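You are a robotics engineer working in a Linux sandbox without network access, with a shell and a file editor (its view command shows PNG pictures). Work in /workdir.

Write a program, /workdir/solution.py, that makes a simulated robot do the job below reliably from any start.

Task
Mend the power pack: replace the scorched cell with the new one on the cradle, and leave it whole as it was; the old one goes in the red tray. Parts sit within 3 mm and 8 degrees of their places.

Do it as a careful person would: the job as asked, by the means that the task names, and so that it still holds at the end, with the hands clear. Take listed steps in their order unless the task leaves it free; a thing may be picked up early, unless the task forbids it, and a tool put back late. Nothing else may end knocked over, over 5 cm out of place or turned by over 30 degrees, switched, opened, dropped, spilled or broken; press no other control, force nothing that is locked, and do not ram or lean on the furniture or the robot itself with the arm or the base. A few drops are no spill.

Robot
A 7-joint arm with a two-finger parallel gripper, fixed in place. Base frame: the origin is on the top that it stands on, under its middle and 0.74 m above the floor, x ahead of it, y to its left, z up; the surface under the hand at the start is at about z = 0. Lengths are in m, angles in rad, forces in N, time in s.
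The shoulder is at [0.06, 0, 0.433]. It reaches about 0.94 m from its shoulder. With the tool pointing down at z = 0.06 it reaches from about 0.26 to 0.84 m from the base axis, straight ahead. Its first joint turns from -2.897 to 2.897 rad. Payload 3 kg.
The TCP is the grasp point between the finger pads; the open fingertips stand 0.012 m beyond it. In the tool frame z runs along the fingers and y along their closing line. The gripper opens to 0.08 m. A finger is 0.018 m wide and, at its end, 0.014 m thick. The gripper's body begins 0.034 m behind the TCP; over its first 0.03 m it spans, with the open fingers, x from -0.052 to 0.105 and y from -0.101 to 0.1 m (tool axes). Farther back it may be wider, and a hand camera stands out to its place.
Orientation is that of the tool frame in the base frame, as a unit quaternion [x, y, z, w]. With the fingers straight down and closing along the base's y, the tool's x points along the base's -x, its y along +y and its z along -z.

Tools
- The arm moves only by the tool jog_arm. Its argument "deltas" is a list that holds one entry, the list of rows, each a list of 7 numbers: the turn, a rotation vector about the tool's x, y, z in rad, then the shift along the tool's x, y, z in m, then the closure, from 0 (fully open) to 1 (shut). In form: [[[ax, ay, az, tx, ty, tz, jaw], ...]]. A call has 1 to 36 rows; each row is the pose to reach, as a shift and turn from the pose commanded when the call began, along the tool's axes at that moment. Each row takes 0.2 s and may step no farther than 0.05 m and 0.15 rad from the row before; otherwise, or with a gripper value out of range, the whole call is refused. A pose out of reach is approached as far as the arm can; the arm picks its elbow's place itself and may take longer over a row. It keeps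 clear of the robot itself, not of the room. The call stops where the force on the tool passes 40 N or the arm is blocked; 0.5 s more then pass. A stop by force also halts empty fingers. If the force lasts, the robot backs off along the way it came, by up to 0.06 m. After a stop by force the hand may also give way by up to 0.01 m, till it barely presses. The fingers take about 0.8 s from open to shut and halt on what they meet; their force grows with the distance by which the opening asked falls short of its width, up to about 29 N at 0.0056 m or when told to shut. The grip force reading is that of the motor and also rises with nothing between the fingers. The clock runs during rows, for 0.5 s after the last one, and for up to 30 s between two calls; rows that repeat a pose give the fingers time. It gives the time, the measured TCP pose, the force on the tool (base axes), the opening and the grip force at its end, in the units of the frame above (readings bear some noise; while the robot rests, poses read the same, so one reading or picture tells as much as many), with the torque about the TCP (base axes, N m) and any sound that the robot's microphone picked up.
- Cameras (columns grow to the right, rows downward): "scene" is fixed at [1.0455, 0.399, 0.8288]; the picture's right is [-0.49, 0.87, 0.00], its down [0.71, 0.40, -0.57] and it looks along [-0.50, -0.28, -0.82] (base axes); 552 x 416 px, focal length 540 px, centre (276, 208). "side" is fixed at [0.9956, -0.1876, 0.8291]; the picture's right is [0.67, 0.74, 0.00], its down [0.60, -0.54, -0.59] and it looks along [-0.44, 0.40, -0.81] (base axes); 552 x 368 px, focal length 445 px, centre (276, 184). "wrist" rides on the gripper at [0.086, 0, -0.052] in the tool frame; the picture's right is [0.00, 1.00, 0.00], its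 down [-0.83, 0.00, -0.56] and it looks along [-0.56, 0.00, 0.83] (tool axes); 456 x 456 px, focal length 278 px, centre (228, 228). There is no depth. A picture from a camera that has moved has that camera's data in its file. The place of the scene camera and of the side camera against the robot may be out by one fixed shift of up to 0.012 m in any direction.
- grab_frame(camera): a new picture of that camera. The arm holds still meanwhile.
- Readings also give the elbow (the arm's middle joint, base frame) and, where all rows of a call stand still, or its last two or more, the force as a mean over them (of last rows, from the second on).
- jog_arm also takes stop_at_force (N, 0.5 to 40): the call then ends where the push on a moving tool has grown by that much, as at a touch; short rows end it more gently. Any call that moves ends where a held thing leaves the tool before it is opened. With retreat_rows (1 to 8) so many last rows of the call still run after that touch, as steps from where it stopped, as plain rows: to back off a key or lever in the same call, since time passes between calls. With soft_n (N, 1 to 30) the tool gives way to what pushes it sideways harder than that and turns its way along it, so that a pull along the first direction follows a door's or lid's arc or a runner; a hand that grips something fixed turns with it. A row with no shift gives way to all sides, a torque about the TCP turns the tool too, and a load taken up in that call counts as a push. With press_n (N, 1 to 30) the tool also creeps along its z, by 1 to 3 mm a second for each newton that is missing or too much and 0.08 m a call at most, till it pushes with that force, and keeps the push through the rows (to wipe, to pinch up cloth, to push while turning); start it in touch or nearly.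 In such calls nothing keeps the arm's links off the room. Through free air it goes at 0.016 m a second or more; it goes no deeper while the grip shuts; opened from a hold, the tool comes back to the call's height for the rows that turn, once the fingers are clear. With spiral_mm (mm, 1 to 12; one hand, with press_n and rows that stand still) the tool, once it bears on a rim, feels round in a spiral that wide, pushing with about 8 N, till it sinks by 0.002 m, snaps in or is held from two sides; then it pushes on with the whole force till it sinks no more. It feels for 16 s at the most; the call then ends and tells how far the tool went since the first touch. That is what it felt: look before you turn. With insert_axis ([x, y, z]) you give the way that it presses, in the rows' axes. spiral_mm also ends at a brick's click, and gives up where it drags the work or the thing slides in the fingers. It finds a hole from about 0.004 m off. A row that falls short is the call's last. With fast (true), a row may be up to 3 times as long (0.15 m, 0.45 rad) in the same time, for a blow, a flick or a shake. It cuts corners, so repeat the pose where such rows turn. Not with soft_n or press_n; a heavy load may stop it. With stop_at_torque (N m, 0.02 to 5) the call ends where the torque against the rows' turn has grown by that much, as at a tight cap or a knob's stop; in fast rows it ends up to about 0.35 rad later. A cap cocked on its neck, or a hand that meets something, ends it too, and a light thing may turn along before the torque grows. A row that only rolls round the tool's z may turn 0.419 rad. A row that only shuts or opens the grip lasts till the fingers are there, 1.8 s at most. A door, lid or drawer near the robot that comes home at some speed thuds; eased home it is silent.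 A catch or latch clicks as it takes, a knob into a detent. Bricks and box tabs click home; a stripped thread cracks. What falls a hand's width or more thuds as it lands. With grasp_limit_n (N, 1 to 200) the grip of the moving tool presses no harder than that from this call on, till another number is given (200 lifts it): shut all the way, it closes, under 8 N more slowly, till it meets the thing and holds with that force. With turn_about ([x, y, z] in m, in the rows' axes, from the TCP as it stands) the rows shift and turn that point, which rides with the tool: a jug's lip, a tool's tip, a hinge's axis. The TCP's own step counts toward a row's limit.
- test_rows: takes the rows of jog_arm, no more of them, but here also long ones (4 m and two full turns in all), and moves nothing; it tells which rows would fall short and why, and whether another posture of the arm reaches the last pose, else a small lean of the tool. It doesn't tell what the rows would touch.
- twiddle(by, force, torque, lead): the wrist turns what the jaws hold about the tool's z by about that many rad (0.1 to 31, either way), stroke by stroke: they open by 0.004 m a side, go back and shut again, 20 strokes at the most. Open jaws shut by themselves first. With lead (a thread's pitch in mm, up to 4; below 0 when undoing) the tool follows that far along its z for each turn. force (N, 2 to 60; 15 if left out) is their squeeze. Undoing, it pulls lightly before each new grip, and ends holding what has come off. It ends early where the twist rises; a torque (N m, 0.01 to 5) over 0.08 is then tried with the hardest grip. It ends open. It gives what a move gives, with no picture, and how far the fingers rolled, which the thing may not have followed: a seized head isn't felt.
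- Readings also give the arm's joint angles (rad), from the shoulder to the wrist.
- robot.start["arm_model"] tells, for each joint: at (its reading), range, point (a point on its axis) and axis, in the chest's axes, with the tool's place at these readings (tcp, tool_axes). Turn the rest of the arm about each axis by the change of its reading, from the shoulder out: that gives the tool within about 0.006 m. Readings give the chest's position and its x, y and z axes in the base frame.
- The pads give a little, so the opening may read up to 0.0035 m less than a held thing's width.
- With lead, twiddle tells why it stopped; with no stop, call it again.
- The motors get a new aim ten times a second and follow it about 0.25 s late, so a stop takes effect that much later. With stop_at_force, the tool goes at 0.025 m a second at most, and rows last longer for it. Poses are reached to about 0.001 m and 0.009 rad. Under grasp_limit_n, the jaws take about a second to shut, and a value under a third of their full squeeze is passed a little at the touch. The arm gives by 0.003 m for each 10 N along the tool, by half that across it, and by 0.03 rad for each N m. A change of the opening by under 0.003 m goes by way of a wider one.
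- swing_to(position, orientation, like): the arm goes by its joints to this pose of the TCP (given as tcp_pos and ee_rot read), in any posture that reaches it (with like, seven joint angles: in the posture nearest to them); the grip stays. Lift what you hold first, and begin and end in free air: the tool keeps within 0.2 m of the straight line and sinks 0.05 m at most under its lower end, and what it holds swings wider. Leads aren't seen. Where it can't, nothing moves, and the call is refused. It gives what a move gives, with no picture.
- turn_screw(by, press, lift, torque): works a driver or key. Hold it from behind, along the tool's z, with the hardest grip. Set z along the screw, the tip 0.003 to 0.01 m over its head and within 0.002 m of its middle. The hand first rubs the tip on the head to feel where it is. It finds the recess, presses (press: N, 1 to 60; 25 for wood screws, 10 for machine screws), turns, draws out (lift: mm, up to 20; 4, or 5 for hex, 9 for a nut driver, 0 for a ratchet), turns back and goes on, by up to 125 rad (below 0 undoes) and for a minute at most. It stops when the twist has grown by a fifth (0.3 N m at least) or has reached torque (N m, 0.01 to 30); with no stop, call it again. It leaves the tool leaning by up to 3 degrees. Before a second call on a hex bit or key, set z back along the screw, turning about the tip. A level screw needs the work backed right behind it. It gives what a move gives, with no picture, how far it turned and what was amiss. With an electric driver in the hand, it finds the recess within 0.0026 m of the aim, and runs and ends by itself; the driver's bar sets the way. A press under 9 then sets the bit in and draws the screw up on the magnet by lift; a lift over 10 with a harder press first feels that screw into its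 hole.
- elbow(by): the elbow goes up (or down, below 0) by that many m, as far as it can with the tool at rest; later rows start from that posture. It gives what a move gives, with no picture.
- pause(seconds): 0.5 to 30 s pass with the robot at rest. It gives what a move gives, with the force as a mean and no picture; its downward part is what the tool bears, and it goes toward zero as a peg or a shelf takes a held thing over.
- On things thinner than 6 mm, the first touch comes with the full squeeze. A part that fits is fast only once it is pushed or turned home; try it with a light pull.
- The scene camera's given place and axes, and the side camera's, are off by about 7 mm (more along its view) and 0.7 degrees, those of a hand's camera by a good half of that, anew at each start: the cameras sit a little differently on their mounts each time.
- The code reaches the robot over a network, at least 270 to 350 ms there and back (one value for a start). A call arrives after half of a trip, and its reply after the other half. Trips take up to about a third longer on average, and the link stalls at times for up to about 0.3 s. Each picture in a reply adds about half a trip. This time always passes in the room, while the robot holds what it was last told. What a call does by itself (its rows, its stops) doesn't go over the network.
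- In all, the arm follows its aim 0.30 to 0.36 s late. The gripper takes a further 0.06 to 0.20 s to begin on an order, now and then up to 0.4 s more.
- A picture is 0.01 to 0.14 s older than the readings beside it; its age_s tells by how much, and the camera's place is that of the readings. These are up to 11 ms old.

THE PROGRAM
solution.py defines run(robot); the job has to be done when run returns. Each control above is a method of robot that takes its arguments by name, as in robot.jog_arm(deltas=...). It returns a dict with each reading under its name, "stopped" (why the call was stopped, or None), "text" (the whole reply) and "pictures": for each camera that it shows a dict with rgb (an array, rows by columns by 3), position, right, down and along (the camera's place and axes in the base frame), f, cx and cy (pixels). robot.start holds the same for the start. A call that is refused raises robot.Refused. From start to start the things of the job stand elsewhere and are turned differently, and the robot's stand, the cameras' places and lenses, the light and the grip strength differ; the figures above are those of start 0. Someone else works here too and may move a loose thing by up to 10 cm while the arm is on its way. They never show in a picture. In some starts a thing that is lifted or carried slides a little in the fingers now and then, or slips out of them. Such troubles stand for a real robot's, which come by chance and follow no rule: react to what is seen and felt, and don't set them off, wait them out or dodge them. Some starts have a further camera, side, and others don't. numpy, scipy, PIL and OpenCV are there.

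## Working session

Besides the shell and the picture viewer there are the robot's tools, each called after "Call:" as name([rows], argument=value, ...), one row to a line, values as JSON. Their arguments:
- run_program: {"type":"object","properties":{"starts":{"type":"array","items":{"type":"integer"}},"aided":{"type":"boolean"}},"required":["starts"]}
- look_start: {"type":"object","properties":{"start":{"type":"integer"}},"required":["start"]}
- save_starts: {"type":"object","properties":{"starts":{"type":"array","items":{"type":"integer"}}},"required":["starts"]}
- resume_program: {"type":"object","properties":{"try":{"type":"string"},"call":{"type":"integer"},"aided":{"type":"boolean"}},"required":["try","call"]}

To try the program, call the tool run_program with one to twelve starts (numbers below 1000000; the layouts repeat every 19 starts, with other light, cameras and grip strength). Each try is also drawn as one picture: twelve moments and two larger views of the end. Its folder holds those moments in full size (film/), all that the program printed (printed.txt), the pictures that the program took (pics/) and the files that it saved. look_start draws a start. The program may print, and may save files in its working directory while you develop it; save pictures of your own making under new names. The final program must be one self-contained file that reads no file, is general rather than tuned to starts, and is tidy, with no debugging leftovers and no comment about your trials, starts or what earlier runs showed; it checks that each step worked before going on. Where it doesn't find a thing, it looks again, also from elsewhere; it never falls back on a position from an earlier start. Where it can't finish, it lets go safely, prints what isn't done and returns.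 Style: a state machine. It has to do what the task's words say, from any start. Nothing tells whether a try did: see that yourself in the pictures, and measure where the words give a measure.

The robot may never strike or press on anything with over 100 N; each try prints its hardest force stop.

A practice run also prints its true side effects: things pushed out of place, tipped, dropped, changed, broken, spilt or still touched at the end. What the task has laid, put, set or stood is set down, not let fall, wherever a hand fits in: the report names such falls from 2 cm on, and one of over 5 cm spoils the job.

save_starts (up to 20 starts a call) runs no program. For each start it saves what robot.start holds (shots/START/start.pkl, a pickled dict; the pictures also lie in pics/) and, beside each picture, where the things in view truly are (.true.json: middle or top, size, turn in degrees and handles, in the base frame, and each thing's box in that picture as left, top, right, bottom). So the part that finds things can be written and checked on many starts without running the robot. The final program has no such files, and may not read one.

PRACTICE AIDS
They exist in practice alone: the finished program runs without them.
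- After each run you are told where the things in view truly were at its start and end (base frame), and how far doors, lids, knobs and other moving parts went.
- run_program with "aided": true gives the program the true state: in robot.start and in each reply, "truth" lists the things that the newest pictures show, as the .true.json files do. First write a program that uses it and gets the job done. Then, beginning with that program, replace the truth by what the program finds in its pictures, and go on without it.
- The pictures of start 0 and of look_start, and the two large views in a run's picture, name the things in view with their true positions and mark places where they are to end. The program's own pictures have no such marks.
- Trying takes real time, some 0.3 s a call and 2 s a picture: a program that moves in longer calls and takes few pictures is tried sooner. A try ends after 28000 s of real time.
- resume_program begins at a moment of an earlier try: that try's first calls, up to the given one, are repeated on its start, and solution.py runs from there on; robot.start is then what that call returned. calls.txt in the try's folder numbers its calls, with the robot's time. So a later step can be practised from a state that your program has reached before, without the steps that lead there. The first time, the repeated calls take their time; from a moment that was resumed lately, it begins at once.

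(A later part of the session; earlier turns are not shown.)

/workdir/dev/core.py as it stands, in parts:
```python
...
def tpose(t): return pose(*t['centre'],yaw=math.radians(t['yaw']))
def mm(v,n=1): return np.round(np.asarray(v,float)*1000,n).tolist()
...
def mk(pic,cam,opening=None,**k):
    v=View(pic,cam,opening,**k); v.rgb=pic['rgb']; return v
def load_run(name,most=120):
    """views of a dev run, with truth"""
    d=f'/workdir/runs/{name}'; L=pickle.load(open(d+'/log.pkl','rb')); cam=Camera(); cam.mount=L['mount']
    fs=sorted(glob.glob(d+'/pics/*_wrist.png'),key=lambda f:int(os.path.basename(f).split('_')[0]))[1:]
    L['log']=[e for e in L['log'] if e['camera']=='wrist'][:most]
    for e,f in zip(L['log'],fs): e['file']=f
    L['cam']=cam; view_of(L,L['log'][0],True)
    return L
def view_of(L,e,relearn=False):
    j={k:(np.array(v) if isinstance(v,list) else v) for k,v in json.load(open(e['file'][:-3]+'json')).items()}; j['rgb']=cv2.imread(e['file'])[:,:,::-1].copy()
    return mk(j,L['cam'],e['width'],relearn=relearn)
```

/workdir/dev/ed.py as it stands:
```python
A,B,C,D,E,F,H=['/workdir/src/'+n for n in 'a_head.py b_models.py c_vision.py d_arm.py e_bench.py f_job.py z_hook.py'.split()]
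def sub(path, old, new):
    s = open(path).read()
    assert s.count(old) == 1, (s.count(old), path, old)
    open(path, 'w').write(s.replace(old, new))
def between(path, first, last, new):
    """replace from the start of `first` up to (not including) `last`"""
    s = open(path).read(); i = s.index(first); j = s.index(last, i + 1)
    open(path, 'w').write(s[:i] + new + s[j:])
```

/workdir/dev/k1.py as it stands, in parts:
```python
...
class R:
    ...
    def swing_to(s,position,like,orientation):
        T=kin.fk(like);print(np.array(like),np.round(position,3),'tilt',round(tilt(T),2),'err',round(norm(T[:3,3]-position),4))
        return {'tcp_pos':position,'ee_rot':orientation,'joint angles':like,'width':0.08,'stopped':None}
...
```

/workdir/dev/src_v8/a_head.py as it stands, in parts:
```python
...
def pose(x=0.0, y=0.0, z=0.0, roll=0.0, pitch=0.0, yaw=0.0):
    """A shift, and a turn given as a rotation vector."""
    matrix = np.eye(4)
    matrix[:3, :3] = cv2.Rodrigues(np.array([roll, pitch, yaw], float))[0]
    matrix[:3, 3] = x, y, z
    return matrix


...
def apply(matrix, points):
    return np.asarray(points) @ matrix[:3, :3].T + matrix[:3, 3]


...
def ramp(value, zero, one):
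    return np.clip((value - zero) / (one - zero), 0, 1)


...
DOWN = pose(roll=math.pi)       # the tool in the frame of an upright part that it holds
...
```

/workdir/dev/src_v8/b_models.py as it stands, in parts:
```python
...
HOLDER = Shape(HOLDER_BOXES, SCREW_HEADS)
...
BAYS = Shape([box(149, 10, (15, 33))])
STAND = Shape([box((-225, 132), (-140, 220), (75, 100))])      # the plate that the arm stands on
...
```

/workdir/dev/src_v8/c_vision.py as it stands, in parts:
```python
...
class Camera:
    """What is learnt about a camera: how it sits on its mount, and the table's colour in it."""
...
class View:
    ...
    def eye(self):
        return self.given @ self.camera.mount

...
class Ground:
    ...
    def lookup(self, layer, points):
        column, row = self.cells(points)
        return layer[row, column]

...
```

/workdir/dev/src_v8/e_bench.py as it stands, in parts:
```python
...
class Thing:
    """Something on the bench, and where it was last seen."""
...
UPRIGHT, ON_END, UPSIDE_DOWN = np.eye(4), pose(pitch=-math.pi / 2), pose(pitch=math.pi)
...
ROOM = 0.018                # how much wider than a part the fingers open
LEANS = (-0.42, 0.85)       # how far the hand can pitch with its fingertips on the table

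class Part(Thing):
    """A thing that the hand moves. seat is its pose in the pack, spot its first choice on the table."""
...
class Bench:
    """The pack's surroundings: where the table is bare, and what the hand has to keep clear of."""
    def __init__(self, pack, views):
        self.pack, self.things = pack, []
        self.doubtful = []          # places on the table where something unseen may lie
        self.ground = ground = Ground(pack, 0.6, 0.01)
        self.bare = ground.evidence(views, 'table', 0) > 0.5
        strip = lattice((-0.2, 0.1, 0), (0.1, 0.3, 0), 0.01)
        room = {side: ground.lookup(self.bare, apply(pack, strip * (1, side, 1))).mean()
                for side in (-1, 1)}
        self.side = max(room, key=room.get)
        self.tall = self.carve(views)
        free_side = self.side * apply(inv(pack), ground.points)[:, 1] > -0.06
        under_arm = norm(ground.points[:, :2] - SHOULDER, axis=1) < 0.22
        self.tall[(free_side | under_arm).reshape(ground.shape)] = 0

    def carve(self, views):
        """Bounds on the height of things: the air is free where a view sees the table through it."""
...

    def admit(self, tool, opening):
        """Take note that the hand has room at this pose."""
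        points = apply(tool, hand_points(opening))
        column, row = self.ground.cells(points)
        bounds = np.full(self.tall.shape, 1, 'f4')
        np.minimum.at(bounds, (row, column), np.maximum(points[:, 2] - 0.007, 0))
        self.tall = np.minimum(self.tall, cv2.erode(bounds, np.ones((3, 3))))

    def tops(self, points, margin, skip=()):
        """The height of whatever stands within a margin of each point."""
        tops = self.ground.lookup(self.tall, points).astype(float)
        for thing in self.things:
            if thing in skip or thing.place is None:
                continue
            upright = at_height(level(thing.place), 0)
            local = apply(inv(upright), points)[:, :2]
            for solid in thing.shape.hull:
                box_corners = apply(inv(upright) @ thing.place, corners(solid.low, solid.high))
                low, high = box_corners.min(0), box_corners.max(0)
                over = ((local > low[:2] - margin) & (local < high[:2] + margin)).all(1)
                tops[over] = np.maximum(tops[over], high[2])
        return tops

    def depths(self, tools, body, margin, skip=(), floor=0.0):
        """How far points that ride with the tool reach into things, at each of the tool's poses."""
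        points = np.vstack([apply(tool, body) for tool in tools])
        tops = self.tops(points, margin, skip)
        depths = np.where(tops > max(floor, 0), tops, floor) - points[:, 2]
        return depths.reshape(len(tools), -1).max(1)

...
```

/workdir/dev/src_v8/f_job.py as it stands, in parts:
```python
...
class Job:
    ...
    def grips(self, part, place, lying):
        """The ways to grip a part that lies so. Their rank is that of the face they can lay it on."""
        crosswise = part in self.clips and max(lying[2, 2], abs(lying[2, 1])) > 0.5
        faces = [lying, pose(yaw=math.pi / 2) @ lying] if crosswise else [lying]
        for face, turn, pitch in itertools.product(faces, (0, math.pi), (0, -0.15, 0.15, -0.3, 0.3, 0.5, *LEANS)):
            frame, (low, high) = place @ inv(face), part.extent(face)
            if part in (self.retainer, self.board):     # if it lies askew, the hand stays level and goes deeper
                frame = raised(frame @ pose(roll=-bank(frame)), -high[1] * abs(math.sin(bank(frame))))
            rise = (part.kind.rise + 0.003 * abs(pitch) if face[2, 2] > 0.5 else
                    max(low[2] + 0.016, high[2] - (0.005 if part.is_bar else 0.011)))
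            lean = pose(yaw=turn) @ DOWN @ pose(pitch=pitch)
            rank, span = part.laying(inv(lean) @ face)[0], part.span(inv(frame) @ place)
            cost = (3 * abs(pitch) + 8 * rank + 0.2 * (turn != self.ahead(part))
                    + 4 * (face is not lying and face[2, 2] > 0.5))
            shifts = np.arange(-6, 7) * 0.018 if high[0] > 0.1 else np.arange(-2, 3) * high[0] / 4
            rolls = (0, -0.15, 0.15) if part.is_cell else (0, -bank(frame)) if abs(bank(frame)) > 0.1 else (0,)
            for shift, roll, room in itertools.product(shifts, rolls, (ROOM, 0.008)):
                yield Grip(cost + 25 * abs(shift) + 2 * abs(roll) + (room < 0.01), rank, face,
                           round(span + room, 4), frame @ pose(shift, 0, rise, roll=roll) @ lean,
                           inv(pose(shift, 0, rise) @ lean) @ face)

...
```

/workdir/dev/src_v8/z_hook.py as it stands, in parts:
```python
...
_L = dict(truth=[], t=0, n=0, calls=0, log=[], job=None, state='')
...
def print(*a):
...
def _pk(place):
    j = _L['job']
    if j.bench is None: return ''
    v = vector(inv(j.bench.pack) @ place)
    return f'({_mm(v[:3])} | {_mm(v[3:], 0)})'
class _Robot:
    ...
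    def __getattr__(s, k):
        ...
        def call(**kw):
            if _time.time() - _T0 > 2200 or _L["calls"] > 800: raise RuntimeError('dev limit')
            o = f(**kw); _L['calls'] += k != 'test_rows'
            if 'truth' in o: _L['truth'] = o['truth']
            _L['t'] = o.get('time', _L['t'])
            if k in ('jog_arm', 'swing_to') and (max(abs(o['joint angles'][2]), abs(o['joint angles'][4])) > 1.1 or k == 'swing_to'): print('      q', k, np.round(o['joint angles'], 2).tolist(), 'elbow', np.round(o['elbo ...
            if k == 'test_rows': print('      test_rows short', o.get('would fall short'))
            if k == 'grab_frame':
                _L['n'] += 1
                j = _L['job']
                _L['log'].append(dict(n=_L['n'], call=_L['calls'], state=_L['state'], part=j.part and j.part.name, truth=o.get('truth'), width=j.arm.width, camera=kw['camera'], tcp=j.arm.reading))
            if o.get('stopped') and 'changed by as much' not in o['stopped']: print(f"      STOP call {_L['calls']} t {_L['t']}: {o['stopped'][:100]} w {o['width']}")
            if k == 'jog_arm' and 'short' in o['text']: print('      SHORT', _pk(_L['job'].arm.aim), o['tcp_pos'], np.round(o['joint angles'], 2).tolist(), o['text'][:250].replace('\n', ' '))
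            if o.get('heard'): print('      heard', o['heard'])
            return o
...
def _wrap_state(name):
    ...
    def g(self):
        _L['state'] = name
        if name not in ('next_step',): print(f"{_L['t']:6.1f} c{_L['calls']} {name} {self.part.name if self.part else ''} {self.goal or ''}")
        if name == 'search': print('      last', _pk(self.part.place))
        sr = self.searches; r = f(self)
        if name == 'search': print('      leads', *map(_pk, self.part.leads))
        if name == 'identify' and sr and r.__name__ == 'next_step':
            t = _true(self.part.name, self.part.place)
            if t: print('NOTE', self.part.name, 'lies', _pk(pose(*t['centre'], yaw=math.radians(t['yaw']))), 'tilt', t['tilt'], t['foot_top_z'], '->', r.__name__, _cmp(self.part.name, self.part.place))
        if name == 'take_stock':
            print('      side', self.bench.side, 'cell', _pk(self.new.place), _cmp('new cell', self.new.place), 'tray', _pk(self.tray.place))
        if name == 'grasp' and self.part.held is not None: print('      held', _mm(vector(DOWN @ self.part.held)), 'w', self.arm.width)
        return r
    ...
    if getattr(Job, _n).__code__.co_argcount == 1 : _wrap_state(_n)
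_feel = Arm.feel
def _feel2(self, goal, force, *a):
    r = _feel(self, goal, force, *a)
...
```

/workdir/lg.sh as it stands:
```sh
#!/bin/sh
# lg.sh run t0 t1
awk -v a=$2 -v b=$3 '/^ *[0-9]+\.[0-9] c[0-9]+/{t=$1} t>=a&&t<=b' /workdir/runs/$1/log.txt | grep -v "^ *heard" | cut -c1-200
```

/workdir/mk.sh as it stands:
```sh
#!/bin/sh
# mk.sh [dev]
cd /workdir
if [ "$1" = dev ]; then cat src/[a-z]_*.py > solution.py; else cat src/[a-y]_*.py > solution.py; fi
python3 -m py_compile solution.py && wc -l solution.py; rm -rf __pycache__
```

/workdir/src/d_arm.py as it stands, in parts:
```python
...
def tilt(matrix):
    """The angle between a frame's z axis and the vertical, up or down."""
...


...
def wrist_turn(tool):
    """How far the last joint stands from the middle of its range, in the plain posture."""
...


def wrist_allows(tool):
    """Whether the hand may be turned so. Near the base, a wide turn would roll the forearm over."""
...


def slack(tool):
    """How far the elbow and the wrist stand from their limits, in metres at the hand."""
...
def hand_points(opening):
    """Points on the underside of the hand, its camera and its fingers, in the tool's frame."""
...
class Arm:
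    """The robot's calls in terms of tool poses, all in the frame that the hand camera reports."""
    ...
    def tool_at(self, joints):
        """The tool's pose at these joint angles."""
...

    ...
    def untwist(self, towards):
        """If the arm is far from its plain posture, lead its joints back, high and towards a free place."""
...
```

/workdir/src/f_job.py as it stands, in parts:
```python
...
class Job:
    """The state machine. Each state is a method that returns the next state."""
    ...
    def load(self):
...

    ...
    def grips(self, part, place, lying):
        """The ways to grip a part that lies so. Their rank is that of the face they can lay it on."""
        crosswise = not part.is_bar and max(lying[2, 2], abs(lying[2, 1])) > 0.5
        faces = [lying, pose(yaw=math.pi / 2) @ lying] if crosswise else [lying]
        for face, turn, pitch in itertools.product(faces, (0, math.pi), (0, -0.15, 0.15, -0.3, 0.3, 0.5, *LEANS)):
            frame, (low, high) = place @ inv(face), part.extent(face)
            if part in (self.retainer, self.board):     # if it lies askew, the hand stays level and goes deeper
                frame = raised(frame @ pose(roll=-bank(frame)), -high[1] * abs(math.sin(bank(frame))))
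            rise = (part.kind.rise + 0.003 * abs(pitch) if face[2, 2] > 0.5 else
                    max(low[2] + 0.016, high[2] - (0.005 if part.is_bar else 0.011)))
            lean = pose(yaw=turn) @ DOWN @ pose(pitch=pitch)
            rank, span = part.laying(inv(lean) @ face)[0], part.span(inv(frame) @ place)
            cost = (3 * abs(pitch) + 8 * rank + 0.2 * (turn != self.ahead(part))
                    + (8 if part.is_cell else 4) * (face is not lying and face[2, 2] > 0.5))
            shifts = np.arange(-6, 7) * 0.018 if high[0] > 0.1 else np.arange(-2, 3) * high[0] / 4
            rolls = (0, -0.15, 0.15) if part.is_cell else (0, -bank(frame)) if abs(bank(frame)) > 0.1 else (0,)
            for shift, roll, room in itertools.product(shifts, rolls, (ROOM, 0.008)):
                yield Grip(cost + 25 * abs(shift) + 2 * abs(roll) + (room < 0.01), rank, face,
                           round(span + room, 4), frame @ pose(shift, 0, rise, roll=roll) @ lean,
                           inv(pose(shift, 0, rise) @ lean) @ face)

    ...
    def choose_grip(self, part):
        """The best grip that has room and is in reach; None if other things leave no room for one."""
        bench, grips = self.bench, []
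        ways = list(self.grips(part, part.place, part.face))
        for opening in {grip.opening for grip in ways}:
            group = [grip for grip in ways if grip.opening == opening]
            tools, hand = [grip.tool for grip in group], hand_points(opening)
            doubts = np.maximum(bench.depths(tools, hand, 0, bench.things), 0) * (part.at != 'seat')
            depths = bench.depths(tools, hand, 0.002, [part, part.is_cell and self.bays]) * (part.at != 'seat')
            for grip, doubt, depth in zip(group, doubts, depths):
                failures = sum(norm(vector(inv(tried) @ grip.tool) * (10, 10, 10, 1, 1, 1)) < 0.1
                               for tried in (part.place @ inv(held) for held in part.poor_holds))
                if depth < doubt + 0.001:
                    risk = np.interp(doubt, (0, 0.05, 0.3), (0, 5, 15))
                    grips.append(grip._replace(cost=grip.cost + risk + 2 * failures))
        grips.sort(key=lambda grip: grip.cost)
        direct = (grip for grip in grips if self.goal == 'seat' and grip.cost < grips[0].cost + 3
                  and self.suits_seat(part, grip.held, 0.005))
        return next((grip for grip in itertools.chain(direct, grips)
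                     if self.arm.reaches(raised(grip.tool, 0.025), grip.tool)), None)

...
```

Call:
run_program(starts=[174,178,180,183,185,186], aided=true)

```text
start 174: the program ran to its end; ended at 1142 s after 458 calls; force stops 0; side effects: none; picture: runs/060_start174/film.png
truly, at the start (base frame, m): cell middle [0.251, 0.265, 0.009], turned 140.0 degrees; battery cover middle [0.506, 0.201, 0.032], turned -135.0 degrees; scrap top [0.714, 0.41, 0.004], turned -135.0 degrees; leaflet middle [0.688, 0.018, 0.133], turned -134.0 degrees; tape measure middle [0.502, -0.332, 0.033], turned -160.0 degrees; cradle middle [0.297, 0.014, 0.008], turned -135.0 degrees
truly, at the end (base frame, m): cell middle [0.581, 0.277, 0.024], turned -135.0 degrees; cell middle [0.251, 0.265, 0.009], turned 140.0 degrees; cell middle [0.481, 0.176, 0.024], turned -135.0 degrees; cell middle [0.43, 0.126, 0.024], turned -135.0 degrees; cell retainer middle [0.457, 0.264, 0.006], turned -136.0 degrees; protection board middle [0.457, 0.264, 0.014], turned -136.0 degrees; steel clip middle [0.442, 0.336, 0.011], turned -135.0 degrees; steel clip middle [0.372, 0.266, 0.011], turned -135.0 degrees; battery cover middle [0.415, 0.422, 0.017], turned -135.0 degrees; scorched cell middle [0.557, 0.425, 0.009], turned -152.0 degrees; scrap top [0.714, 0.41, 0.004], turned -135.0 degrees; red tray middle [0.714, 0.41, 0.011], turned -135.0 degrees; leaflet middle [0.727, -0.015, 0.133], turned -135.0 degrees
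178 NOTE inject ('scorched cell', 'tray', 0.0, -0.04, 0.05, 0, 0, 0.0133)
219 scorched cell lies (0.8 152.8 9.0 | 0 0 18) tilt 93
Not done
END t 1141.5 calls 434 pics 117 setbacks 25 1x part left fingers; 20x fingers met something over scorched cell; 4x arm did not get through

start 178: the program ran to its end; ended at 533 s after 277 calls; force stops 0; side effects: none; picture: runs/060_start178/film.png
truly, at the start (base frame, m): cell middle [-0.042, 0.377, 0.009], turned -32.0 degrees; battery cover middle [0.115, 0.45, 0.032], turned -90.0 degrees; scrap top [0.115, 0.745, 0.004], turned -90.0 degrees; leaflet middle [0.353, 0.408, 0.133], turned -80.0 degrees; red tray middle [0.115, 0.745, 0.011], turned -90.0 degrees; cradle middle [0.1, 0.17, 0.008], turned -90.0 degrees
truly, at the end (base frame, m): cell middle [0.116, 0.485, 0.024], turned -90.0 degrees; battery cover middle [0.115, 0.45, 0.032], turned -90.0 degrees; scorched cell middle [0.115, 0.75, 0.013], turned -94.0 degrees; scrap top [0.115, 0.745, 0.004], turned -90.0 degrees; cradle middle [0.1, 0.17, 0.008], turned -90.0 degrees; leaflet middle [0.354, 0.408, 0.133], turned -80.0 degrees; red tray middle [0.115, 0.745, 0.011], turned -90.0 degrees
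164 NOTE inject ('scorched cell', 'tray', 0.0, -0.04, 0.05, 0, 0, 0.12249999999999998)
210 scorched cell lies (-0.1 76.1 9.0 | 0 0 175) tilt 124
297 NOTE inject ('new cell', 'seat', 0.0, -0.042, 0.05, 0, 0, np.float64(-0.175))
342 new cell lies (41.9 109.1 9.0 | 0 0 -698) tilt 158
533 The pack is mended.
END t 532.8 calls 277 pics 69 setbacks 2 2x part left fingers

start 180: the program ran to its end; ended at 811 s after 419 calls; force stops 0; side effects: none; picture: runs/060_start180/film.png
truly, at the start (base frame, m): cell middle [0.293, 0.204, 0.009], turned 127.0 degrees; battery cover middle [0.47, 0.166, 0.032], turned -135.0 degrees; scrap top [0.679, 0.375, 0.004], turned -135.0 degrees; tape measure middle [0.467, -0.368, 0.033], turned -160.0 degrees; leaflet middle [0.633, 0.026, 0.133], turned -145.0 degrees; cradle middle [0.262, -0.021, 0.008], turned -135.0 degrees
truly, at the end (base frame, m): cell middle [0.495, 0.192, 0.024], turned -135.0 degrees; battery cover middle [0.47, 0.166, 0.032], turned -135.0 degrees; scorched cell middle [0.689, 0.372, 0.013], turned -149.0 degrees; scrap top [0.679, 0.375, 0.004], turned -135.0 degrees; leaflet middle [0.633, 0.026, 0.133], turned -145.0 degrees; cradle middle [0.262, -0.021, 0.008], turned -135.0 degrees; red tray middle [0.679, 0.375, 0.011], turned -135.0 degrees
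174 NOTE inject ('scorched cell', 'tray', 0.0, -0.04, 0.05, 0, 0, -0.12109999999999999)
216 scorched cell lies (12.2 103.4 9.0 | 0 0 -174) tilt 53
458 NOTE inject ('new cell', 'seat', 0.0, -0.042, 0.05, 0, 0, np.float64(0.177))
502 new cell lies (-33.0 90.7 9.0 | 0 0 681) tilt 127
811 The pack is mended.
END t 810.8 calls 402 pics 103 setbacks 9 2x part left fingers; 3x fingers met something over scorched cell; 1x scorched cell needs a better grip; 2x fingers met something over new cell; 1x new cell needs a better grip

start 183: the program ran to its end; ended at 1373 s after 554 calls; force stops 0; side effects: none; picture: runs/060_start183/film.png
truly, at the start (base frame, m): cell middle [0.461, 0.341, 0.009], turned -66.0 degrees; battery cover middle [0.47, 0.166, 0.032], turned -135.0 degrees; scrap top [0.679, 0.375, 0.004], turned -135.0 degrees
truly, at the end (base frame, m): cell middle [0.546, 0.241, 0.024], turned -135.0 degrees; cell middle [0.63, 0.044, 0.009], turned -134.0 degrees; cell middle [0.445, 0.141, 0.024], turned -135.0 degrees; cell middle [0.395, 0.091, 0.024], turned -135.0 degrees; cell retainer middle [0.343, 0.152, 0.006], turned -135.0 degrees; protection board middle [0.342, 0.152, 0.014], turned -135.0 degrees; steel clip middle [0.399, 0.293, 0.011], turned -135.0 degrees; steel clip middle [0.335, 0.228, 0.011], turned -135.0 degrees; battery cover middle [0.322, 0.343, 0.017], turned -135.0 degrees; scorched cell middle [0.687, 0.373, 0.013], turned -149.0 degrees; scrap top [0.679, 0.375, 0.004], turned -135.0 degrees; leaflet middle [0.681, -0.1, 0.133], turned -143.0 degrees; red tray middle [0.679, 0.375, 0.011], turned -135.0 degrees; cradle middle [0.262, -0.021, 0.008], turned -135.0 degrees
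158 NOTE inject ('scorched cell', 'tray', 0.0, -0.04, 0.05, 0, 0, -0.0119)
197 scorched cell lies (-4.4 158.7 9.0 | 0 0 -17) tilt 20
851 new cell lies (-217.1 -119.3 9.0 | 0 0 2950) tilt 177
874 NOTE inject ('new cell', 'seat', 0.0, -0.042, 0.05, 0, 0, np.float64(0.33299999999999996))
918 new cell lies (-27.7 200.4 9.0 | 0 0 18) tilt 84
985 new cell lies (-27.7 200.4 9.0 | 0 0 18) tilt 84
1071 new cell lies (-27.7 200.4 9.0 | 0 0 18) tilt 84
1142 new cell lies (-27.7 200.4 9.0 | 0 0 18) tilt 84
Not done
END t 1372.5 calls 553 pics 168 setbacks 25 2x part left fingers; 14x fingers met something over scorched cell; 9x fingers met something over new cell

start 185: the program ran to its end; ended at 940 s after 385 calls; force stops 0; side effects: none; picture: runs/060_start185/film.png
truly, at the start (base frame, m): cell middle [0.279, 0.386, 0.009], turned 97.0 degrees; battery cover middle [0.165, 0.5, 0.032], turned -90.0 degrees; scrap top [0.165, 0.795, 0.004], turned -90.0 degrees; leaflet middle [0.468, 0.552, 0.133], turned -98.0 degrees; cradle middle [0.15, 0.22, 0.008], turned -90.0 degrees
truly, at the end (base frame, m): cell middle [0.164, 0.535, 0.024], turned -90.0 degrees; battery cover middle [0.165, 0.5, 0.032], turned -90.0 degrees; scorched cell middle [0.17, 0.798, 0.013], turned -97.0 degrees; scrap top [0.165, 0.795, 0.004], turned -90.0 degrees; cradle middle [0.15, 0.22, 0.008], turned -90.0 degrees; leaflet middle [0.504, 0.549, 0.133], turned -93.0 degrees; red tray middle [0.165, 0.795, 0.011], turned -90.0 degrees
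170 NOTE inject ('scorched cell', 'tray', 0.0, -0.04, 0.05, 0, 0, -0.098)
213 scorched cell lies (55.9 120.2 9.0 | 0 0 -907) tilt 111
308 NOTE inject ('new cell', 'seat', 0.0, -0.042, 0.05, 0, 0, np.float64(0.20999999999999996))
351 new cell lies (34.8 181.2 9.0 | 0 0 3003) tilt 149
940 The pack is mended.
END t 939.8 calls 382 pics 105 setbacks 11 2x part left fingers; 9x fingers met something over new cell

start 186: the program ran to its end; ended at 1256 s after 482 calls; force stops 3, the hardest at 52 N; side effects: none; picture: runs/060_start186/film.png
truly, at the start (base frame, m): cell middle [0.233, 0.142, 0.009], turned -29.0 degrees; battery cover middle [0.47, 0.166, 0.032], turned -135.0 degrees; scrap top [0.679, 0.375, 0.004], turned -135.0 degrees; leaflet middle [0.587, -0.075, 0.133], turned -147.0 degrees; tape measure middle [0.467, -0.367, 0.033], turned -160.0 degrees; cradle middle [0.262, -0.021, 0.008], turned -135.0 degrees
truly, at the end (base frame, m): cell middle [0.546, 0.241, 0.024], turned -135.0 degrees; cell middle [0.611, 0.018, 0.009], turned 32.0 degrees; cell middle [0.445, 0.141, 0.024], turned -135.0 degrees; cell middle [0.395, 0.091, 0.024], turned -135.0 degrees; cell retainer middle [0.435, 0.244, 0.006], turned -135.0 degrees; protection board middle [0.435, 0.244, 0.014], turned -135.0 degrees; steel clip middle [0.407, 0.299, 0.011], turned -135.0 degrees; steel clip middle [0.335, 0.23, 0.011], turned -135.0 degrees; battery cover middle [0.336, 0.343, 0.017], turned -135.0 degrees; scorched cell middle [0.684, 0.375, 0.013], turned -149.0 degrees; scrap top [0.679, 0.375, 0.004], turned -135.0 degrees; leaflet middle [0.609, -0.109, 0.133], turned -148.0 degrees
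166 NOTE inject ('scorched cell', 'tray', 0.0, -0.04, 0.05, 0, 0, -0.14629999999999999)
207 scorched cell lies (43.0 148.8 9.0 | 0 0 -314) tilt 25
1084 NOTE inject ('new cell', 'seat', 0.0, -0.042, 0.05, 0, 0, np.float64(0.141))
1160 new cell lies (3.4 203.9 9.0 | 0 0 2915) tilt 110
Not done
END t 1255.8 calls 480 pics 148 setbacks 25 2x part left fingers; 20x fingers met something over scorched cell; 1x fingers met something over new cell; 2x arm did not get through
```

```bash
cd /workdir; ./lg.sh 060_start174 205 340 | grep -vE "fit#.*0\.[6-8][0-9] moved| q " | cut -c1-200; ./lg.sh 060_start174 1040 1200 | grep -vE "fit#.*0\.[6-8][0-9] moved| q " | cut -c1-260 | head -40; cd dev; cat > t_cell2.py <<'E'
from core import *
import sys
class A:
    def reaches(s,*g): return all(wrist_allows(t) and slack(t)>0 for t in g)
def build(run):
    L=load_run(run,900); d=f'/workdir/runs/{run}/pics/'
    fixed=[]
    for c in ('scene','side'):
        if os.path.exists(d+f'000_{c}.png'):
            j={k:(np.array(v) if isinstance(v,list) else v) for k,v in json.load(open(d+f'000_{c}.json')).items()}; j['rgb']=cv2.imread(d+f'000_{c}.png')[:,:,::-1].copy()
            fixed.append(mk(j,Camera()))
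    b=Bench(L['pack'],[view_of(L,e) for e in L['log'][:4]]+fixed); pack=b.pack
    lf=tpose([t for e in L['log'] for t in e['truth'] if t['name']=='leaflet'][0])
    j=Job.__new__(Job); j.bench=b; j.arm=A(); j.goal='tray'; j.clips=[]; j.retainer=j.board=None
    j.part=p=Part('new cell',pack@pose(-0.0355,0,0.024),(0,0),'aside')
    j.bays=Thing('cells',BAYS,pack); b.things=[Thing('stand',STAND,np.eye(4)),Thing('holder',HOLDER,pack),j.bays,p]
    return j,lf,L
def pen(lf,tool,opening):
    q=apply(inv(lf)@tool,hand_points(opening))+(0,0.0965,0.133)
    return np.where(abs(q[:,0])<0.21,q[:,1]-q[:,2]/1.98,-1).max()
if __name__=='__main__':
  for run,c in (('060_start174',(0.8,152.8,18)),('060_start183',(-4.4,158.7,-17)),('060_start186',(43,148.8,-314)),('060_start180',(12.2,103.4,-174)),('060_start185',(34.8,181.2,3003))):
    j,lf,L=build(run); b=j.bench; p=j.part; p.place=b.pack@pose(c[0]/1e3,c[1]/1e3,0.0094,yaw=c[2]/1e3)
    print(run,'cell from foot',mm((inv(lf)@p.place)[1,3]+0.0965))
    for k in range(5):
        g=j.choose_grip(p); p.poor_holds.append(inv(g.tool)@p.place)
        print('  cost %.1f'%g.cost,'cross',g.face is not UPRIGHT,'tilt %.2f'%tilt(g.tool),'doubt %.3f'%b.depths([g.tool],hand_points(g.opening),0,b.things)[0],'pen',mm(pen(lf,g.tool,g.opening)),'wt %.2f'%wrist_turn(g.tool))
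    ways=[g for g in j.grips(p,p.place,UPRIGHT) if g.face is not UPRIGHT]
    for g in sorted(ways,key=lambda g:pen(lf,g.tool,g.opening))[:400:80]: print('   x',mm(pen(lf,g.tool,g.opening)),'tilt %.2f'%tilt(g.tool),'wt %.2f'%wrist_turn(g.tool),j.arm.reaches(g.tool),'doubt %.3f'%b.depths([g.tool],hand_points(g.opening),0,b.things)[0])
E
python3 t_cell2.py
```

```text
 218.9 c116 locate scorched cell tray
 229.2 c119 grasp scorched cell tray
Setback: the fingers met something over the scorched cell.
 243.0 c122 recover scorched cell tray
 246.2 c124 identify scorched cell tray
      fit#35 0.97 moved[-1.1 1.3 -2.8 -0.0 46.0 -44.5] (0.7 155.0 6.6 | -0 46 -36) true-est[-0.1 -0.9 2.3 yaw 3.1 tilt 93]
 258.8 c130 locate scorched cell tray
 266.8 c133 grasp scorched cell tray
Setback: the fingers met something over the scorched cell.
 280.3 c135 recover scorched cell tray
 283.4 c137 identify scorched cell tray
      fit#39 0.95 moved[-1.0 -0.3 -4.0 -0.0 52.6 49.3] (0.6 153.8 5.4 | 1 53 13) true-est[0.1 0.2 3.5 yaw 0.3 tilt 93]
 296.3 c143 locate scorched cell tray
      fit#40 0.90 moved[0.9 0.0 0.0 0.4 -0.0 -7.5] (1.5 153.8 5.4 | -0 53 5) true-est[-0.8 0.2 3.5 yaw 0.7 tilt 93]
 304.4 c146 grasp scorched cell tray
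Setback: the fingers met something over the scorched cell.
 317.2 c148 recover scorched cell tray
 320.4 c150 identify scorched cell tray
      fit#43 0.94 moved[-1.0 0.3 -3.3 -0.0 62.7 -0.6] (0.4 154.1 6.1 | -0 63 5) true-est[0.2 -0.1 2.8 yaw 0.8 tilt 93]
 333.1 c156 locate scorched cell tray
1047.8 c398 grasp scorched cell tray
      held 17.4 -0.0 -8.4 -0.5 -147.9 -0.0 w 0.0172
1068.5 c402 lift scorched cell tray
      fit#113 0.95 moved[-1.0 -0.1 3.4 -0.1 -64.1 1.5] (-1.4 155.3 36.6 | 147 1 1) true-est[0.6 0.2 -0.6 yaw -0.0 tilt 92]
1070.2 c404 carry scorched cell tray
      test_rows short None
      SHORT (-153.9 -60.2 47.1 | -2976 -26 321) [0.5719, 0.3525, 0.0473] [0.65, 1.19, 0.05, 1.16, 2.83, -0.58, -3.04] time: 1077.7 tcp_pos: [0.5719, 0.3525, 0.0473] ee_rot: [-0.388, 0.912, -0.028, 0.1
Setback: the arm did not get through.
1077.7 c406 recover scorched cell tray
1077.7 c406 lift scorched cell tray
      fit#114 0.97 moved[0.1 -0.0 0.0 -0.0 1.6 -1.1] (-138.8 -58.9 38.9 | 152 9 3) true-est[0.2 0.0 -0.9 yaw -0.2 tilt 93]
1079.2 c408 carry scorched cell tray
      test_rows short row 1, 2, 3 (row 1: joint 5, 6 at its end (1 is at the shoulder); short by 0.119 m and 0.175 rad; another posture of the arm reaches the last pose)
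      SHORT (-153.7 -60.0 47.3 | -2973 -29 325) [0.5669, 0.3558, 0.0824] [0.65, 1.09, 0.06, 1.26, 2.81, -0.58, -3.01] time: 1081.8 tcp_pos: [0.5669, 0.3558, 0.0824] ee_rot: [-0.388, 0.911, -0.028, 0.1
      SHORT (-126.1 -88.7 286.6 | -2835 111 895) [0.6226, 0.3796, 0.1854] [0.56, 0.95, 0.13, 1.21, 2.86, -0.57, -2.97] time: 1092.8 tcp_pos: [0.6226, 0.3796, 0.1854] ee_rot: [-0.308, 0.927, 0.039, 0.2
Setback: the arm did not get through.
1092.8 c413 recover scorched cell tray
1092.8 c413 lift scorched cell tray
      fit#115 0.93 moved[0.0 -0.0 -0.2 -0.0 -1.1 -0.4] (-196.2 -44.3 174.1 | 77 214 -152) true-est[0.3 0.3 -1.2 yaw 0.4 tilt 87]
1094.2 c415 carry scorched cell tray
      test_rows short row 1, 2, 3 (row 1: joint 5, 6 at its end (1 is at the shoulder); short by 0.141 m and 0.244 rad; another posture of the arm reaches the last pose)
      SHORT (-145.9 -76.2 313.8 | -2819 257 978) [0.635, 0.3825, 0.201] [0.56, 0.94, 0.12, 1.18, 2.86, -0.57, -2.92] time: 1105.6 tcp_pos: [0.635, 0.3825, 0.201] ee_rot: [-0.28, 0.931, 0.046, 0.228] f
Setback: the arm did not get through.
1105.6 c419 recover scorched cell tray
1105.6 c419 lift scorched cell tray
      fit#116 0.96 moved[0.1 -0.0 -0.1 -0.0 0.6 -0.4] (-207.8 -38.7 188.7 | 68 253 -206) true-est[0.6 0.4 -0.8 yaw -0.4 tilt 86]
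1107.1 c421 carry scorched cell tray
      test_rows short row 1, 2, 3 (row 1: joint 5, 6 at its end (1 is at the shoulder); short by 0.092 m and 0.175 rad; another posture of the arm reaches the last pose)
      SHORT (-151.3 -71.9 317.6 | -2816 299 999) [0.6363, 0.3821, 0.2063] [0.55, 0.93, 0.13, 1.18, 2.86, -0.57, -2.9] time: 1118.9 tcp_pos: [0.6363, 0.3821, 0.2063] ee_rot: [-0.269, 0.934, 0.051, 0.23
Setback: the arm did not get through.
1118.9 c425 give_up scorched cell tray
1118.9 c425 lift scorched cell aside
      fit#117 0.95 moved[0.1 -0.0 -0.1 -0.0 0.5 -0.4] (-208.4 -37.7 194.1 | 59 260 -227) true-est[0.4 0.1 -1.2 yaw -0.1 tilt 86]
1120.4 c427 carry scorched cell aside
      SHORT (-151.4 -71.6 319.6 | -2813 323 1007) [0.5827, 0.4067, 0.1461] [0.6, 1.01, 0.16, 1.21, 2.86, -0.57, -2.99] time: 1132.1 tcp_pos: [0.5827, 0.4067, 0.1461] ee_rot: [-0.343, 0.921, 0.045, 0.1
      touch 3 at -1.3 -0.4 24.7 from goal
Not done: the scorched cell is not in its tray; the new cell is not in its seat; the retainer is not in its seat; the clip is not in its seat; the clip is not in its seat; the cover is not in its seat
END t 1141.5 calls 434 pics 117 setbacks 25
060_start174 cell from foot -8.1
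  cost 13.8 cross False tilt 0.00 doubt 0.271 pen 62.6 wt -0.15
  cost 13.8 cross False tilt 0.00 doubt 0.261 pen 62.6 wt -0.16
  cost 13.9 cross False tilt 0.15 doubt 0.264 pen 47.7 wt -0.15
  cost 13.9 cross False tilt 0.15 doubt 0.254 pen 47.7 wt -0.16
  cost 14.2 cross False tilt 0.15 doubt 0.259 pen 66.5 wt -0.16
   x -7.1 tilt 0.85 wt 1.42 True doubt 0.129
   x 5.6 tilt 0.44 wt -1.68 True doubt 0.171
   x 21.5 tilt 0.15 wt -1.72 True doubt 0.256
   x 41.1 tilt 0.30 wt 1.42 True doubt 0.231
   x 63.3 tilt 0.21 wt 1.42 True doubt 0.249
060_start183 cell from foot -8.1
  cost 13.3 cross False tilt 0.15 doubt 0.244 pen 47.7 wt -0.14
  cost 13.4 cross False tilt 0.00 doubt 0.251 pen 62.6 wt -0.14
  cost 13.6 cross False tilt 0.21 doubt 0.242 pen 52.8 wt -0.15
  cost 13.8 cross False tilt 0.00 doubt 0.271 pen 62.6 wt -0.13
  cost 14.0 cross False tilt 0.15 doubt 0.254 pen 66.6 wt -0.14
   x -7.1 tilt 0.85 wt 1.44 False doubt 0.179
   x 5.6 tilt 0.44 wt -1.73 True doubt 0.237
   x 21.5 tilt 0.15 wt -1.70 True doubt 0.240
   x 41.1 tilt 0.30 wt 1.44 True doubt 0.235
   x 63.3 tilt 0.21 wt 1.46 True doubt 0.245
060_start186 cell from foot -14.1
  cost 12.9 cross False tilt 0.15 doubt 0.240 pen 46.6 wt -0.37
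  cost 13.0 cross False tilt 0.00 doubt 0.249 pen 61.5 wt -0.37
  cost 13.3 cross False tilt 0.15 doubt 0.240 pen 48.3 wt -0.39
  cost 13.3 cross False tilt 0.15 doubt 0.240 pen 44.9 wt -0.36
  cost 13.4 cross False tilt 0.00 doubt 0.249 pen 63.2 wt -0.39
   x -11.7 tilt 0.86 wt 1.12 False doubt 0.093
   x 2.3 tilt 0.15 wt -1.95 True doubt 0.162
   x 19.8 tilt 0.52 wt 1.23 True doubt 0.213
   x 39.9 tilt 0.33 wt -1.98 True doubt 0.259
   x 61.0 tilt 0.15 wt 1.19 True doubt 0.257
060_start180 cell from foot -9.2
  cost 12.5 cross True tilt 0.42 doubt 0.031 pen -6.3 wt -1.93
  cost 12.7 cross False tilt 0.15 doubt 0.236 pen 46.6 wt -0.35
  cost 13.0 cross False tilt 0.00 doubt 0.249 pen 61.5 wt -0.35
  cost 13.1 cross False tilt 0.15 doubt 0.236 pen 46.6 wt -0.37
  cost 13.1 cross False tilt 0.15 doubt 0.236 pen 46.6 wt -0.34
   x -8.2 tilt 0.85 wt 1.21 True doubt 0.049
   x 4.5 tilt 0.44 wt -1.95 True doubt 0.058
   x 20.4 tilt 0.15 wt -1.92 True doubt 0.150
   x 40.0 tilt 0.30 wt 1.22 True doubt 0.222
   x 62.3 tilt 0.21 wt 1.23 True doubt 0.241
060_start185 cell from foot -10.2
  cost 14.0 cross False tilt 0.00 doubt 0.271 pen 60.6 wt -0.37
  cost 14.2 cross False tilt 0.00 doubt 0.271 pen 60.6 wt 2.76
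  cost 14.3 cross False tilt 0.15 doubt 0.264 pen 45.6 wt -0.36
  cost 14.4 cross False tilt 0.00 doubt 0.271 pen 60.6 wt -0.36
  cost 14.4 cross False tilt 0.00 doubt 0.271 pen 60.6 wt -0.38
   x -9.2 tilt 0.85 wt 1.19 True doubt 0.179
   x 3.5 tilt 0.33 wt -1.91 True doubt 0.241
   x 19.5 tilt 0.15 wt -1.94 True doubt 0.250
   x 39.0 tilt 0.30 wt 1.20 True doubt 0.235
   x 61.3 tilt 0.21 wt 1.19 True doubt 0.249
```

```bash
cd /workdir; ./lg.sh 060_start174 1025 1095 | grep -vE "fit#|SHORT" | cut -c1-160; awk '$2>1076 && $2<1094' runs/060_start174/calls.txt; cd dev; python3 - <<'E'
from ed import *
sub(E, """        self.tall[(free_side | under_arm).reshape(ground.shape)] = 0
""", """        self.tall[(free_side | under_arm).reshape(ground.shape)] = 0
        self.trim_to_leaflet()
""")
sub(E, '''    def admit(self, tool, opening):''', '''    def trim_to_leaflet(self):
        """The leaflet leans back farther than the views can tell: find its foot, and cut the bounds to its face."""
        tall = self.tall.reshape(-1)
        places = apply(inv(self.pack), self.ground.points)[:, :2] * (1, -self.side)
        solid = (tall > 0.03) & (abs(places) < (0.33, 0.4)).all(1)
        choices = (places[solid] @ (math.sin(turn), math.cos(turn)) - foot
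                   for turn in np.linspace(-0.5, 0.5, 101) for foot in np.arange(0.06, 0.3, 0.002))
        behind = max(choices, key=lambda gaps: np.sum(np.tanh(gaps / 0.005) * ramp(abs(gaps), 0.04, 0.02)))
        tall[solid] = np.minimum(tall[solid], LEAFLET_SLOPE * (abs(behind) + 0.008))

    def admit(self, tool, opening):''')
sub(E, """LEANS = (-0.42, 0.85) """, """LEAFLET_SLOPE = 2.0         # of the face of the leaflet that stands beside the pack
LEANS = (-0.42, 0.85) """)
sub(F, """                    risk = np.interp(doubt, (0, 0.05, 0.3), (0, 5, 15))
                    grips.append(grip._replace(cost=grip.cost + risk + 2 * failures))""",
"""                    grips.append(grip._replace(cost=grip.cost + 120 * min(doubt, 0.2) + 2 * failures))""")
sub(F, "(8 if part.is_cell else 4) * (face", "4 * (face")
E
cat > t_foot.py <<'E'
from t_cell2 import *
for d in sorted(glob.glob('/workdir/runs/05[79]_start*')+glob.glob('/workdir/runs/060_*')):
    t=time.time(); j,lf,L=build(os.path.basename(d)); b=j.bench
    q=apply(inv(lf),b.ground.points)+(0,0.0965,0); tall=b.tall.ravel()
    out=[]
    for x in (-0.18,0,0.18):
        m=(abs(q[:,0]-x)<0.03)&(q[:,1]>0.02)&(q[:,1]<0.06); out.append(np.mean(tall[m]/1.98-q[m,1]))
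    m=(abs(q[:,0])<0.205)&(q[:,1]>0.01)&(q[:,1]<0.13)
    print(d[-3:],'margin mm',mm(out,0),'worst',mm((tall[m]/1.98-q[m,1]).min(),0),end=' | ' if int(d[-1])%2 else '\n')
E
python3 t_foot.py; python3 t_cell2.py | grep -v "   x"
```

```text
1025.3 c389 identify scorched cell tray
1038.6 c395 locate scorched cell tray
1047.8 c398 grasp scorched cell tray
      q jog_arm [0.58, 0.75, -0.26, 2.1, 1.15, 0.13, -1.52] elbow [0.3, 0.13, 0.61]
      q jog_arm [0.46, 0.94, -0.13, 1.94, 1.29, 0.05, -1.68] elbow [0.34, 0.12, 0.56]
      q jog_arm [0.46, 0.94, -0.13, 1.94, 1.29, 0.05, -1.68] elbow [0.34, 0.12, 0.56]
      held 17.4 -0.0 -8.4 -0.5 -147.9 -0.0 w 0.0172
1068.5 c402 lift scorched cell tray
      q jog_arm [0.51, 0.87, -0.18, 2.0, 1.23, 0.09, -1.61] elbow [0.32, 0.13, 0.58]
1070.2 c404 carry scorched cell tray
      test_rows short None
      q jog_arm [0.65, 1.18, 0.05, 1.17, 2.83, -0.57, -3.04] elbow [0.32, 0.2, 0.48]
      q jog_arm [0.65, 1.19, 0.05, 1.16, 2.83, -0.58, -3.04] elbow [0.31, 0.2, 0.48]
Setback: the arm did not get through.
1077.7 c406 recover scorched cell tray
1077.7 c406 lift scorched cell tray
      q jog_arm [0.65, 1.19, 0.05, 1.16, 2.83, -0.58, -3.04] elbow [0.31, 0.2, 0.48]
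1079.2 c408 carry scorched cell tray
      test_rows short row 1, 2, 3 (row 1: joint 5, 6 at its end (1 is at the shoulder); short by 0.119 m and 0.175 rad; another posture of the arm reaches the l
      q jog_arm [0.65, 1.09, 0.06, 1.26, 2.81, -0.58, -3.01] elbow [0.31, 0.2, 0.51]
      q swing_to [0.56, 0.83, 0.25, 1.59, 2.52, -0.55, -2.55] elbow [0.29, 0.17, 0.59]
      q swing_to [0.64, 0.63, 0.21, 1.76, 2.41, -0.54, -2.27] elbow [0.25, 0.16, 0.64]
      q swing_to [0.7, 0.36, 0.18, 2.1, 1.82, -0.29, -1.78] elbow [0.19, 0.13, 0.7]
      q jog_arm [0.56, 0.95, 0.13, 1.21, 2.86, -0.57, -2.97] elbow [0.31, 0.17, 0.55]
Setback: the arm did not get through.
1092.8 c413 recover scorched cell tray
1092.8 c413 lift scorched cell tray
      q jog_arm [0.56, 0.95, 0.13, 1.21, 2.86, -0.57, -2.97] elbow [0.31, 0.17, 0.55]
1094.2 c415 carry scorched cell tray
      test_rows short row 1, 2, 3 (row 1: joint 5, 6 at its end (1 is at the shoulder); short by 0.141 m and 0.244 rad; another posture of the arm reaches the l
      q swing_to [0.49, 0.73, 0.29, 1.54, 2.56, -0.56, -2.52] elbow [0.29, 0.15, 0.62]
      q swing_to [0.58, 0.57, 0.23, 1.7, 2.45, -0.54, -2.26] elbow [0.25, 0.15, 0.65]
      q swing_to [0.66, 0.37, 0.19, 2.0, 1.98, -0.3, -1.88] elbow [0.2, 0.13, 0.7]
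      q jog_arm [0.56, 0.94, 0.12, 1.18, 2.86, -0.57, -2.92] elbow [0.31, 0.17, 0.55]
Setback: the arm did not get through.
406 1076.5 s jog_arm
407 1077.7 s jog_arm
408 1079.2 s jog_arm
409 1079.5 s grab_frame
410 1080.1 s test_rows
411 1081.8 s jog_arm
412 1083.6 s swing_to
413 1085.4 s swing_to
414 1087.3 s swing_to
415 1092.8 s jog_arm
144 margin mm [-6.0, -1.0, 2.0] worst -68.0
145 margin mm [1.0, 4.0, 5.0] worst -124.0 | 146 margin mm [3.0, 2.0, 0.0] worst -89.0
147 margin mm [-2.0, 3.0, 5.0] worst -86.0 | 149 margin mm [-3.0, 5.0, -41.0] worst -125.0 | 150 margin mm [11.0, 9.0, 7.0] worst -107.0
151 margin mm [7.0, 8.0, 8.0] worst -105.0 | 152 margin mm [1.0, 2.0, 1.0] worst -99.0
153 margin mm [-17.0, -1.0, -0.0] worst -130.0 | 154 margin mm [8.0, 8.0, 7.0] worst -104.0
155 margin mm [4.0, 1.0, -4.0] worst -10.0 | 156 margin mm [-36.0, 10.0, 8.0] worst -130.0
157 margin mm [-1.0, 4.0, 7.0] worst -93.0 | 158 margin mm [3.0, 1.0, -8.0] worst -35.0
159 margin mm [3.0, 4.0, 3.0] worst -85.0 | 160 margin mm [2.0, 9.0, 8.0] worst -125.0
161 margin mm [2.0, 4.0, 5.0] worst -93.0 | 162 margin mm [7.0, 5.0, 1.0] worst -90.0
163 margin mm [7.0, 8.0, -0.0] worst -113.0 | 164 margin mm [7.0, 7.0, 6.0] worst -78.0
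165 margin mm [-6.0, -7.0, -8.0] worst -15.0 | 166 margin mm [-1.0, 1.0, 0.0] worst -15.0
167 margin mm [3.0, 5.0, 6.0] worst -80.0 | 174 margin mm [0.0, 3.0, 7.0] worst -72.0
178 margin mm [3.0, 4.0, 5.0] worst -89.0
180 margin mm [4.0, 7.0, 9.0] worst -98.0
183 margin mm [5.0, 8.0, 10.0] worst -75.0 | 185 margin mm [1.0, 8.0, 6.0] worst -127.0 | 186 margin mm [3.0, 5.0, -0.0] worst -126.0
060_start174 cell from foot -8.1
  cost 4.6 cross True tilt 0.15 doubt -0.004 pen -2.0 wt -1.72
  cost 5.0 cross True tilt 0.30 doubt -0.004 pen -2.9 wt -1.72
  cost 5.3 cross True tilt 0.42 doubt -0.004 pen -2.9 wt -1.72
  cost 5.9 cross True tilt 0.33 doubt 0.004 pen -1.1 wt -1.70
  cost 5.9 cross True tilt 0.33 doubt 0.005 pen 1.3 wt -1.74
060_start183 cell from foot -8.1
  cost 6.6 cross True tilt 0.30 doubt 0.014 pen -0.5 wt -1.70
  cost 6.7 cross True tilt 0.15 doubt 0.018 pen 0.4 wt -1.70
  cost 6.7 cross True tilt 0.42 doubt 0.012 pen -0.5 wt -1.70
  cost 7.0 cross True tilt 0.33 doubt 0.015 pen 3.6 wt -1.67
  cost 7.1 cross True tilt 0.44 doubt 0.013 pen 3.6 wt -1.66
060_start186 cell from foot -14.1
  cost 5.0 cross True tilt 0.30 doubt -0.004 pen -5.5 wt -1.95
  cost 5.6 cross True tilt 0.21 doubt 0.006 pen -5.9 wt -1.97
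  cost 5.8 cross True tilt 0.33 doubt 0.004 pen -7.3 wt -1.97
  cost 6.1 cross True tilt 0.33 doubt 0.007 pen -0.3 wt -1.93
  cost 6.2 cross True tilt 0.44 doubt 0.005 pen -1.5 wt -1.92
060_start180 cell from foot -9.2
  cost 5.0 cross True tilt 0.30 doubt -0.004 pen -6.3 wt -1.93
  cost 5.9 cross True tilt 0.33 doubt 0.004 pen -2.2 wt -1.91
  cost 6.6 cross True tilt 0.33 doubt 0.010 pen -2.2 wt -1.95
  cost 7.0 cross True tilt 0.30 doubt -0.004 pen -6.3 wt -1.93
  cost 7.1 cross True tilt 0.15 doubt 0.021 pen -3.1 wt -1.93
060_start185 cell from foot -10.2
  cost 6.8 cross True tilt 0.15 doubt 0.017 pen -4.0 wt -1.95
  cost 7.0 cross True tilt 0.33 doubt 0.013 pen -3.1 wt -1.97
  cost 7.2 cross True tilt 0.44 doubt 0.011 pen -3.1 wt -1.98
  cost 7.3 cross True tilt 0.30 doubt 0.009 pen -7.3 wt -1.95
  cost 7.4 cross True tilt 0.42 doubt 0.007 pen -7.3 wt -1.95
```

```bash
cd /workdir/dev; python3 - <<'E'
from ed import *
sub(E, "        self.trim_to_leaflet()\n", "        self.leaflet = self.leaflet_face()\n")
between(E, "    def trim_to_leaflet(self):", "    def admit(", '''    def leaflet_face(self):
        """A tighter bound for the leaflet, which leans back farther than the views tell: a slope from its foot."""
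        places = apply(inv(self.pack), self.ground.points)[:, :2] * (1, -self.side)
        solid = (self.tall.ravel() > 0.03) & (abs(places) < (0.33, 0.4)).all(1)
        choices = (places[solid] @ (math.sin(turn), math.cos(turn)) - foot
                   for turn in np.linspace(-0.5, 0.5, 101) for foot in np.arange(0.06, 0.3, 0.002))
        behind = max(choices, key=lambda gaps: np.sum(np.tanh(gaps / 0.005) * ramp(abs(gaps), 0.04, 0.02)))
        heights = np.ones(len(places))
        heights[solid] = LEAFLET_SLOPE * (abs(behind) + 0.004)
        return heights.reshape(self.ground.shape)

''')
sub(E, """        tops = self.ground.lookup(self.tall, points).astype(float)
""", """        tops = self.ground.lookup(np.minimum(self.tall, self.leaflet + 2 * LEAFLET_SLOPE * margin), points)
""")
sub(F, "bench.depths(tools, hand, 0, bench.things)", "bench.depths(tools, hand, 0.002, bench.things)")
sub(H, "            o = f(**kw); _L['calls']", """            try: o = f(**kw)
            except s.Refused as e: print('NOTE refused', k, str(e)[:200]); raise
            _L['calls']""")
sub(H, "        if name == 'grasp' and self.part.held", "        if name == 'locate': print('      place', _pk(self.part.place), [t['centre'] for t in _L['truth'] if t['name'] == 'leaflet'])\n        if name == 'grasp' and self.part.held")
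sub(H, "_feel = Arm.feel\n", """_cg = Job.choose_grip
def _cg2(self, part):
    g = _cg(self, part)
    if g and _L['state'] == 'grasp': print(f'      grip cost {g.cost:.1f} open {g.opening} tilt {tilt(g.tool):.2f} wt {wrist_turn(g.tool):.2f}', _pk(g.tool @ DOWN))
    return g
Job.choose_grip = _cg2
_feel = Arm.feel
""")
sub(H, "        if name == 'search': print('      last'", "        if name == 'recover': print('      tool', _pk(self.arm.tool @ DOWN), 'w', self.arm.width)\n        if name == 'search': print('      last'")
E
cd ..; ./mk.sh dev; cat > dev/inject.py <<'E'
def _main(j, r):
    a = j.arm
    seq = [[0.7, 0.0, 0.1, 2.3, 0.5, 0.5, -0.5], [0.7, 0.1, 0.1, 2.3, 1.0, 0.2, -1.0], [0.7, 0.2, 0.15, 2.2, 1.4, -0.1, -1.4], [0.7, 0.36, 0.18, 2.1, 1.82, -0.29, -1.78], [0.64, 0.63, 0.21, 1.76, 2.41, -0.54, -2.27], [0.56, 0.83, 0.25, 1.59, 2.52, -0.55, -2.55], [0.65, 1.05, 0.06, 1.26, 2.81, -0.56, -2.95]]
    for q in seq:
        t = a.tool_at(np.array(q))
        try: a.note(r.swing_to(position=t[:3, 3].tolist(), like=q, orientation=Rotation.from_matrix(t[:3, :3]).as_quat().tolist())); a.aim = a.tool
        except r.Refused: pass
        print('NOTE', a.joints.round(2).tolist(), a.reading)
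    f = a.note
    def note(o): f(o); print('NOTE  un', a.joints.round(2).tolist(), a.reading)
    a.note = note
    g = a.bent
    def bent(w, p): q = g(w, p); print('NOTE want', q.round(2).tolist()); return q
    a.bent = bent
    a.untwist(pose(0.4, 0.307))
E
```

```text
1801 solution.py
```

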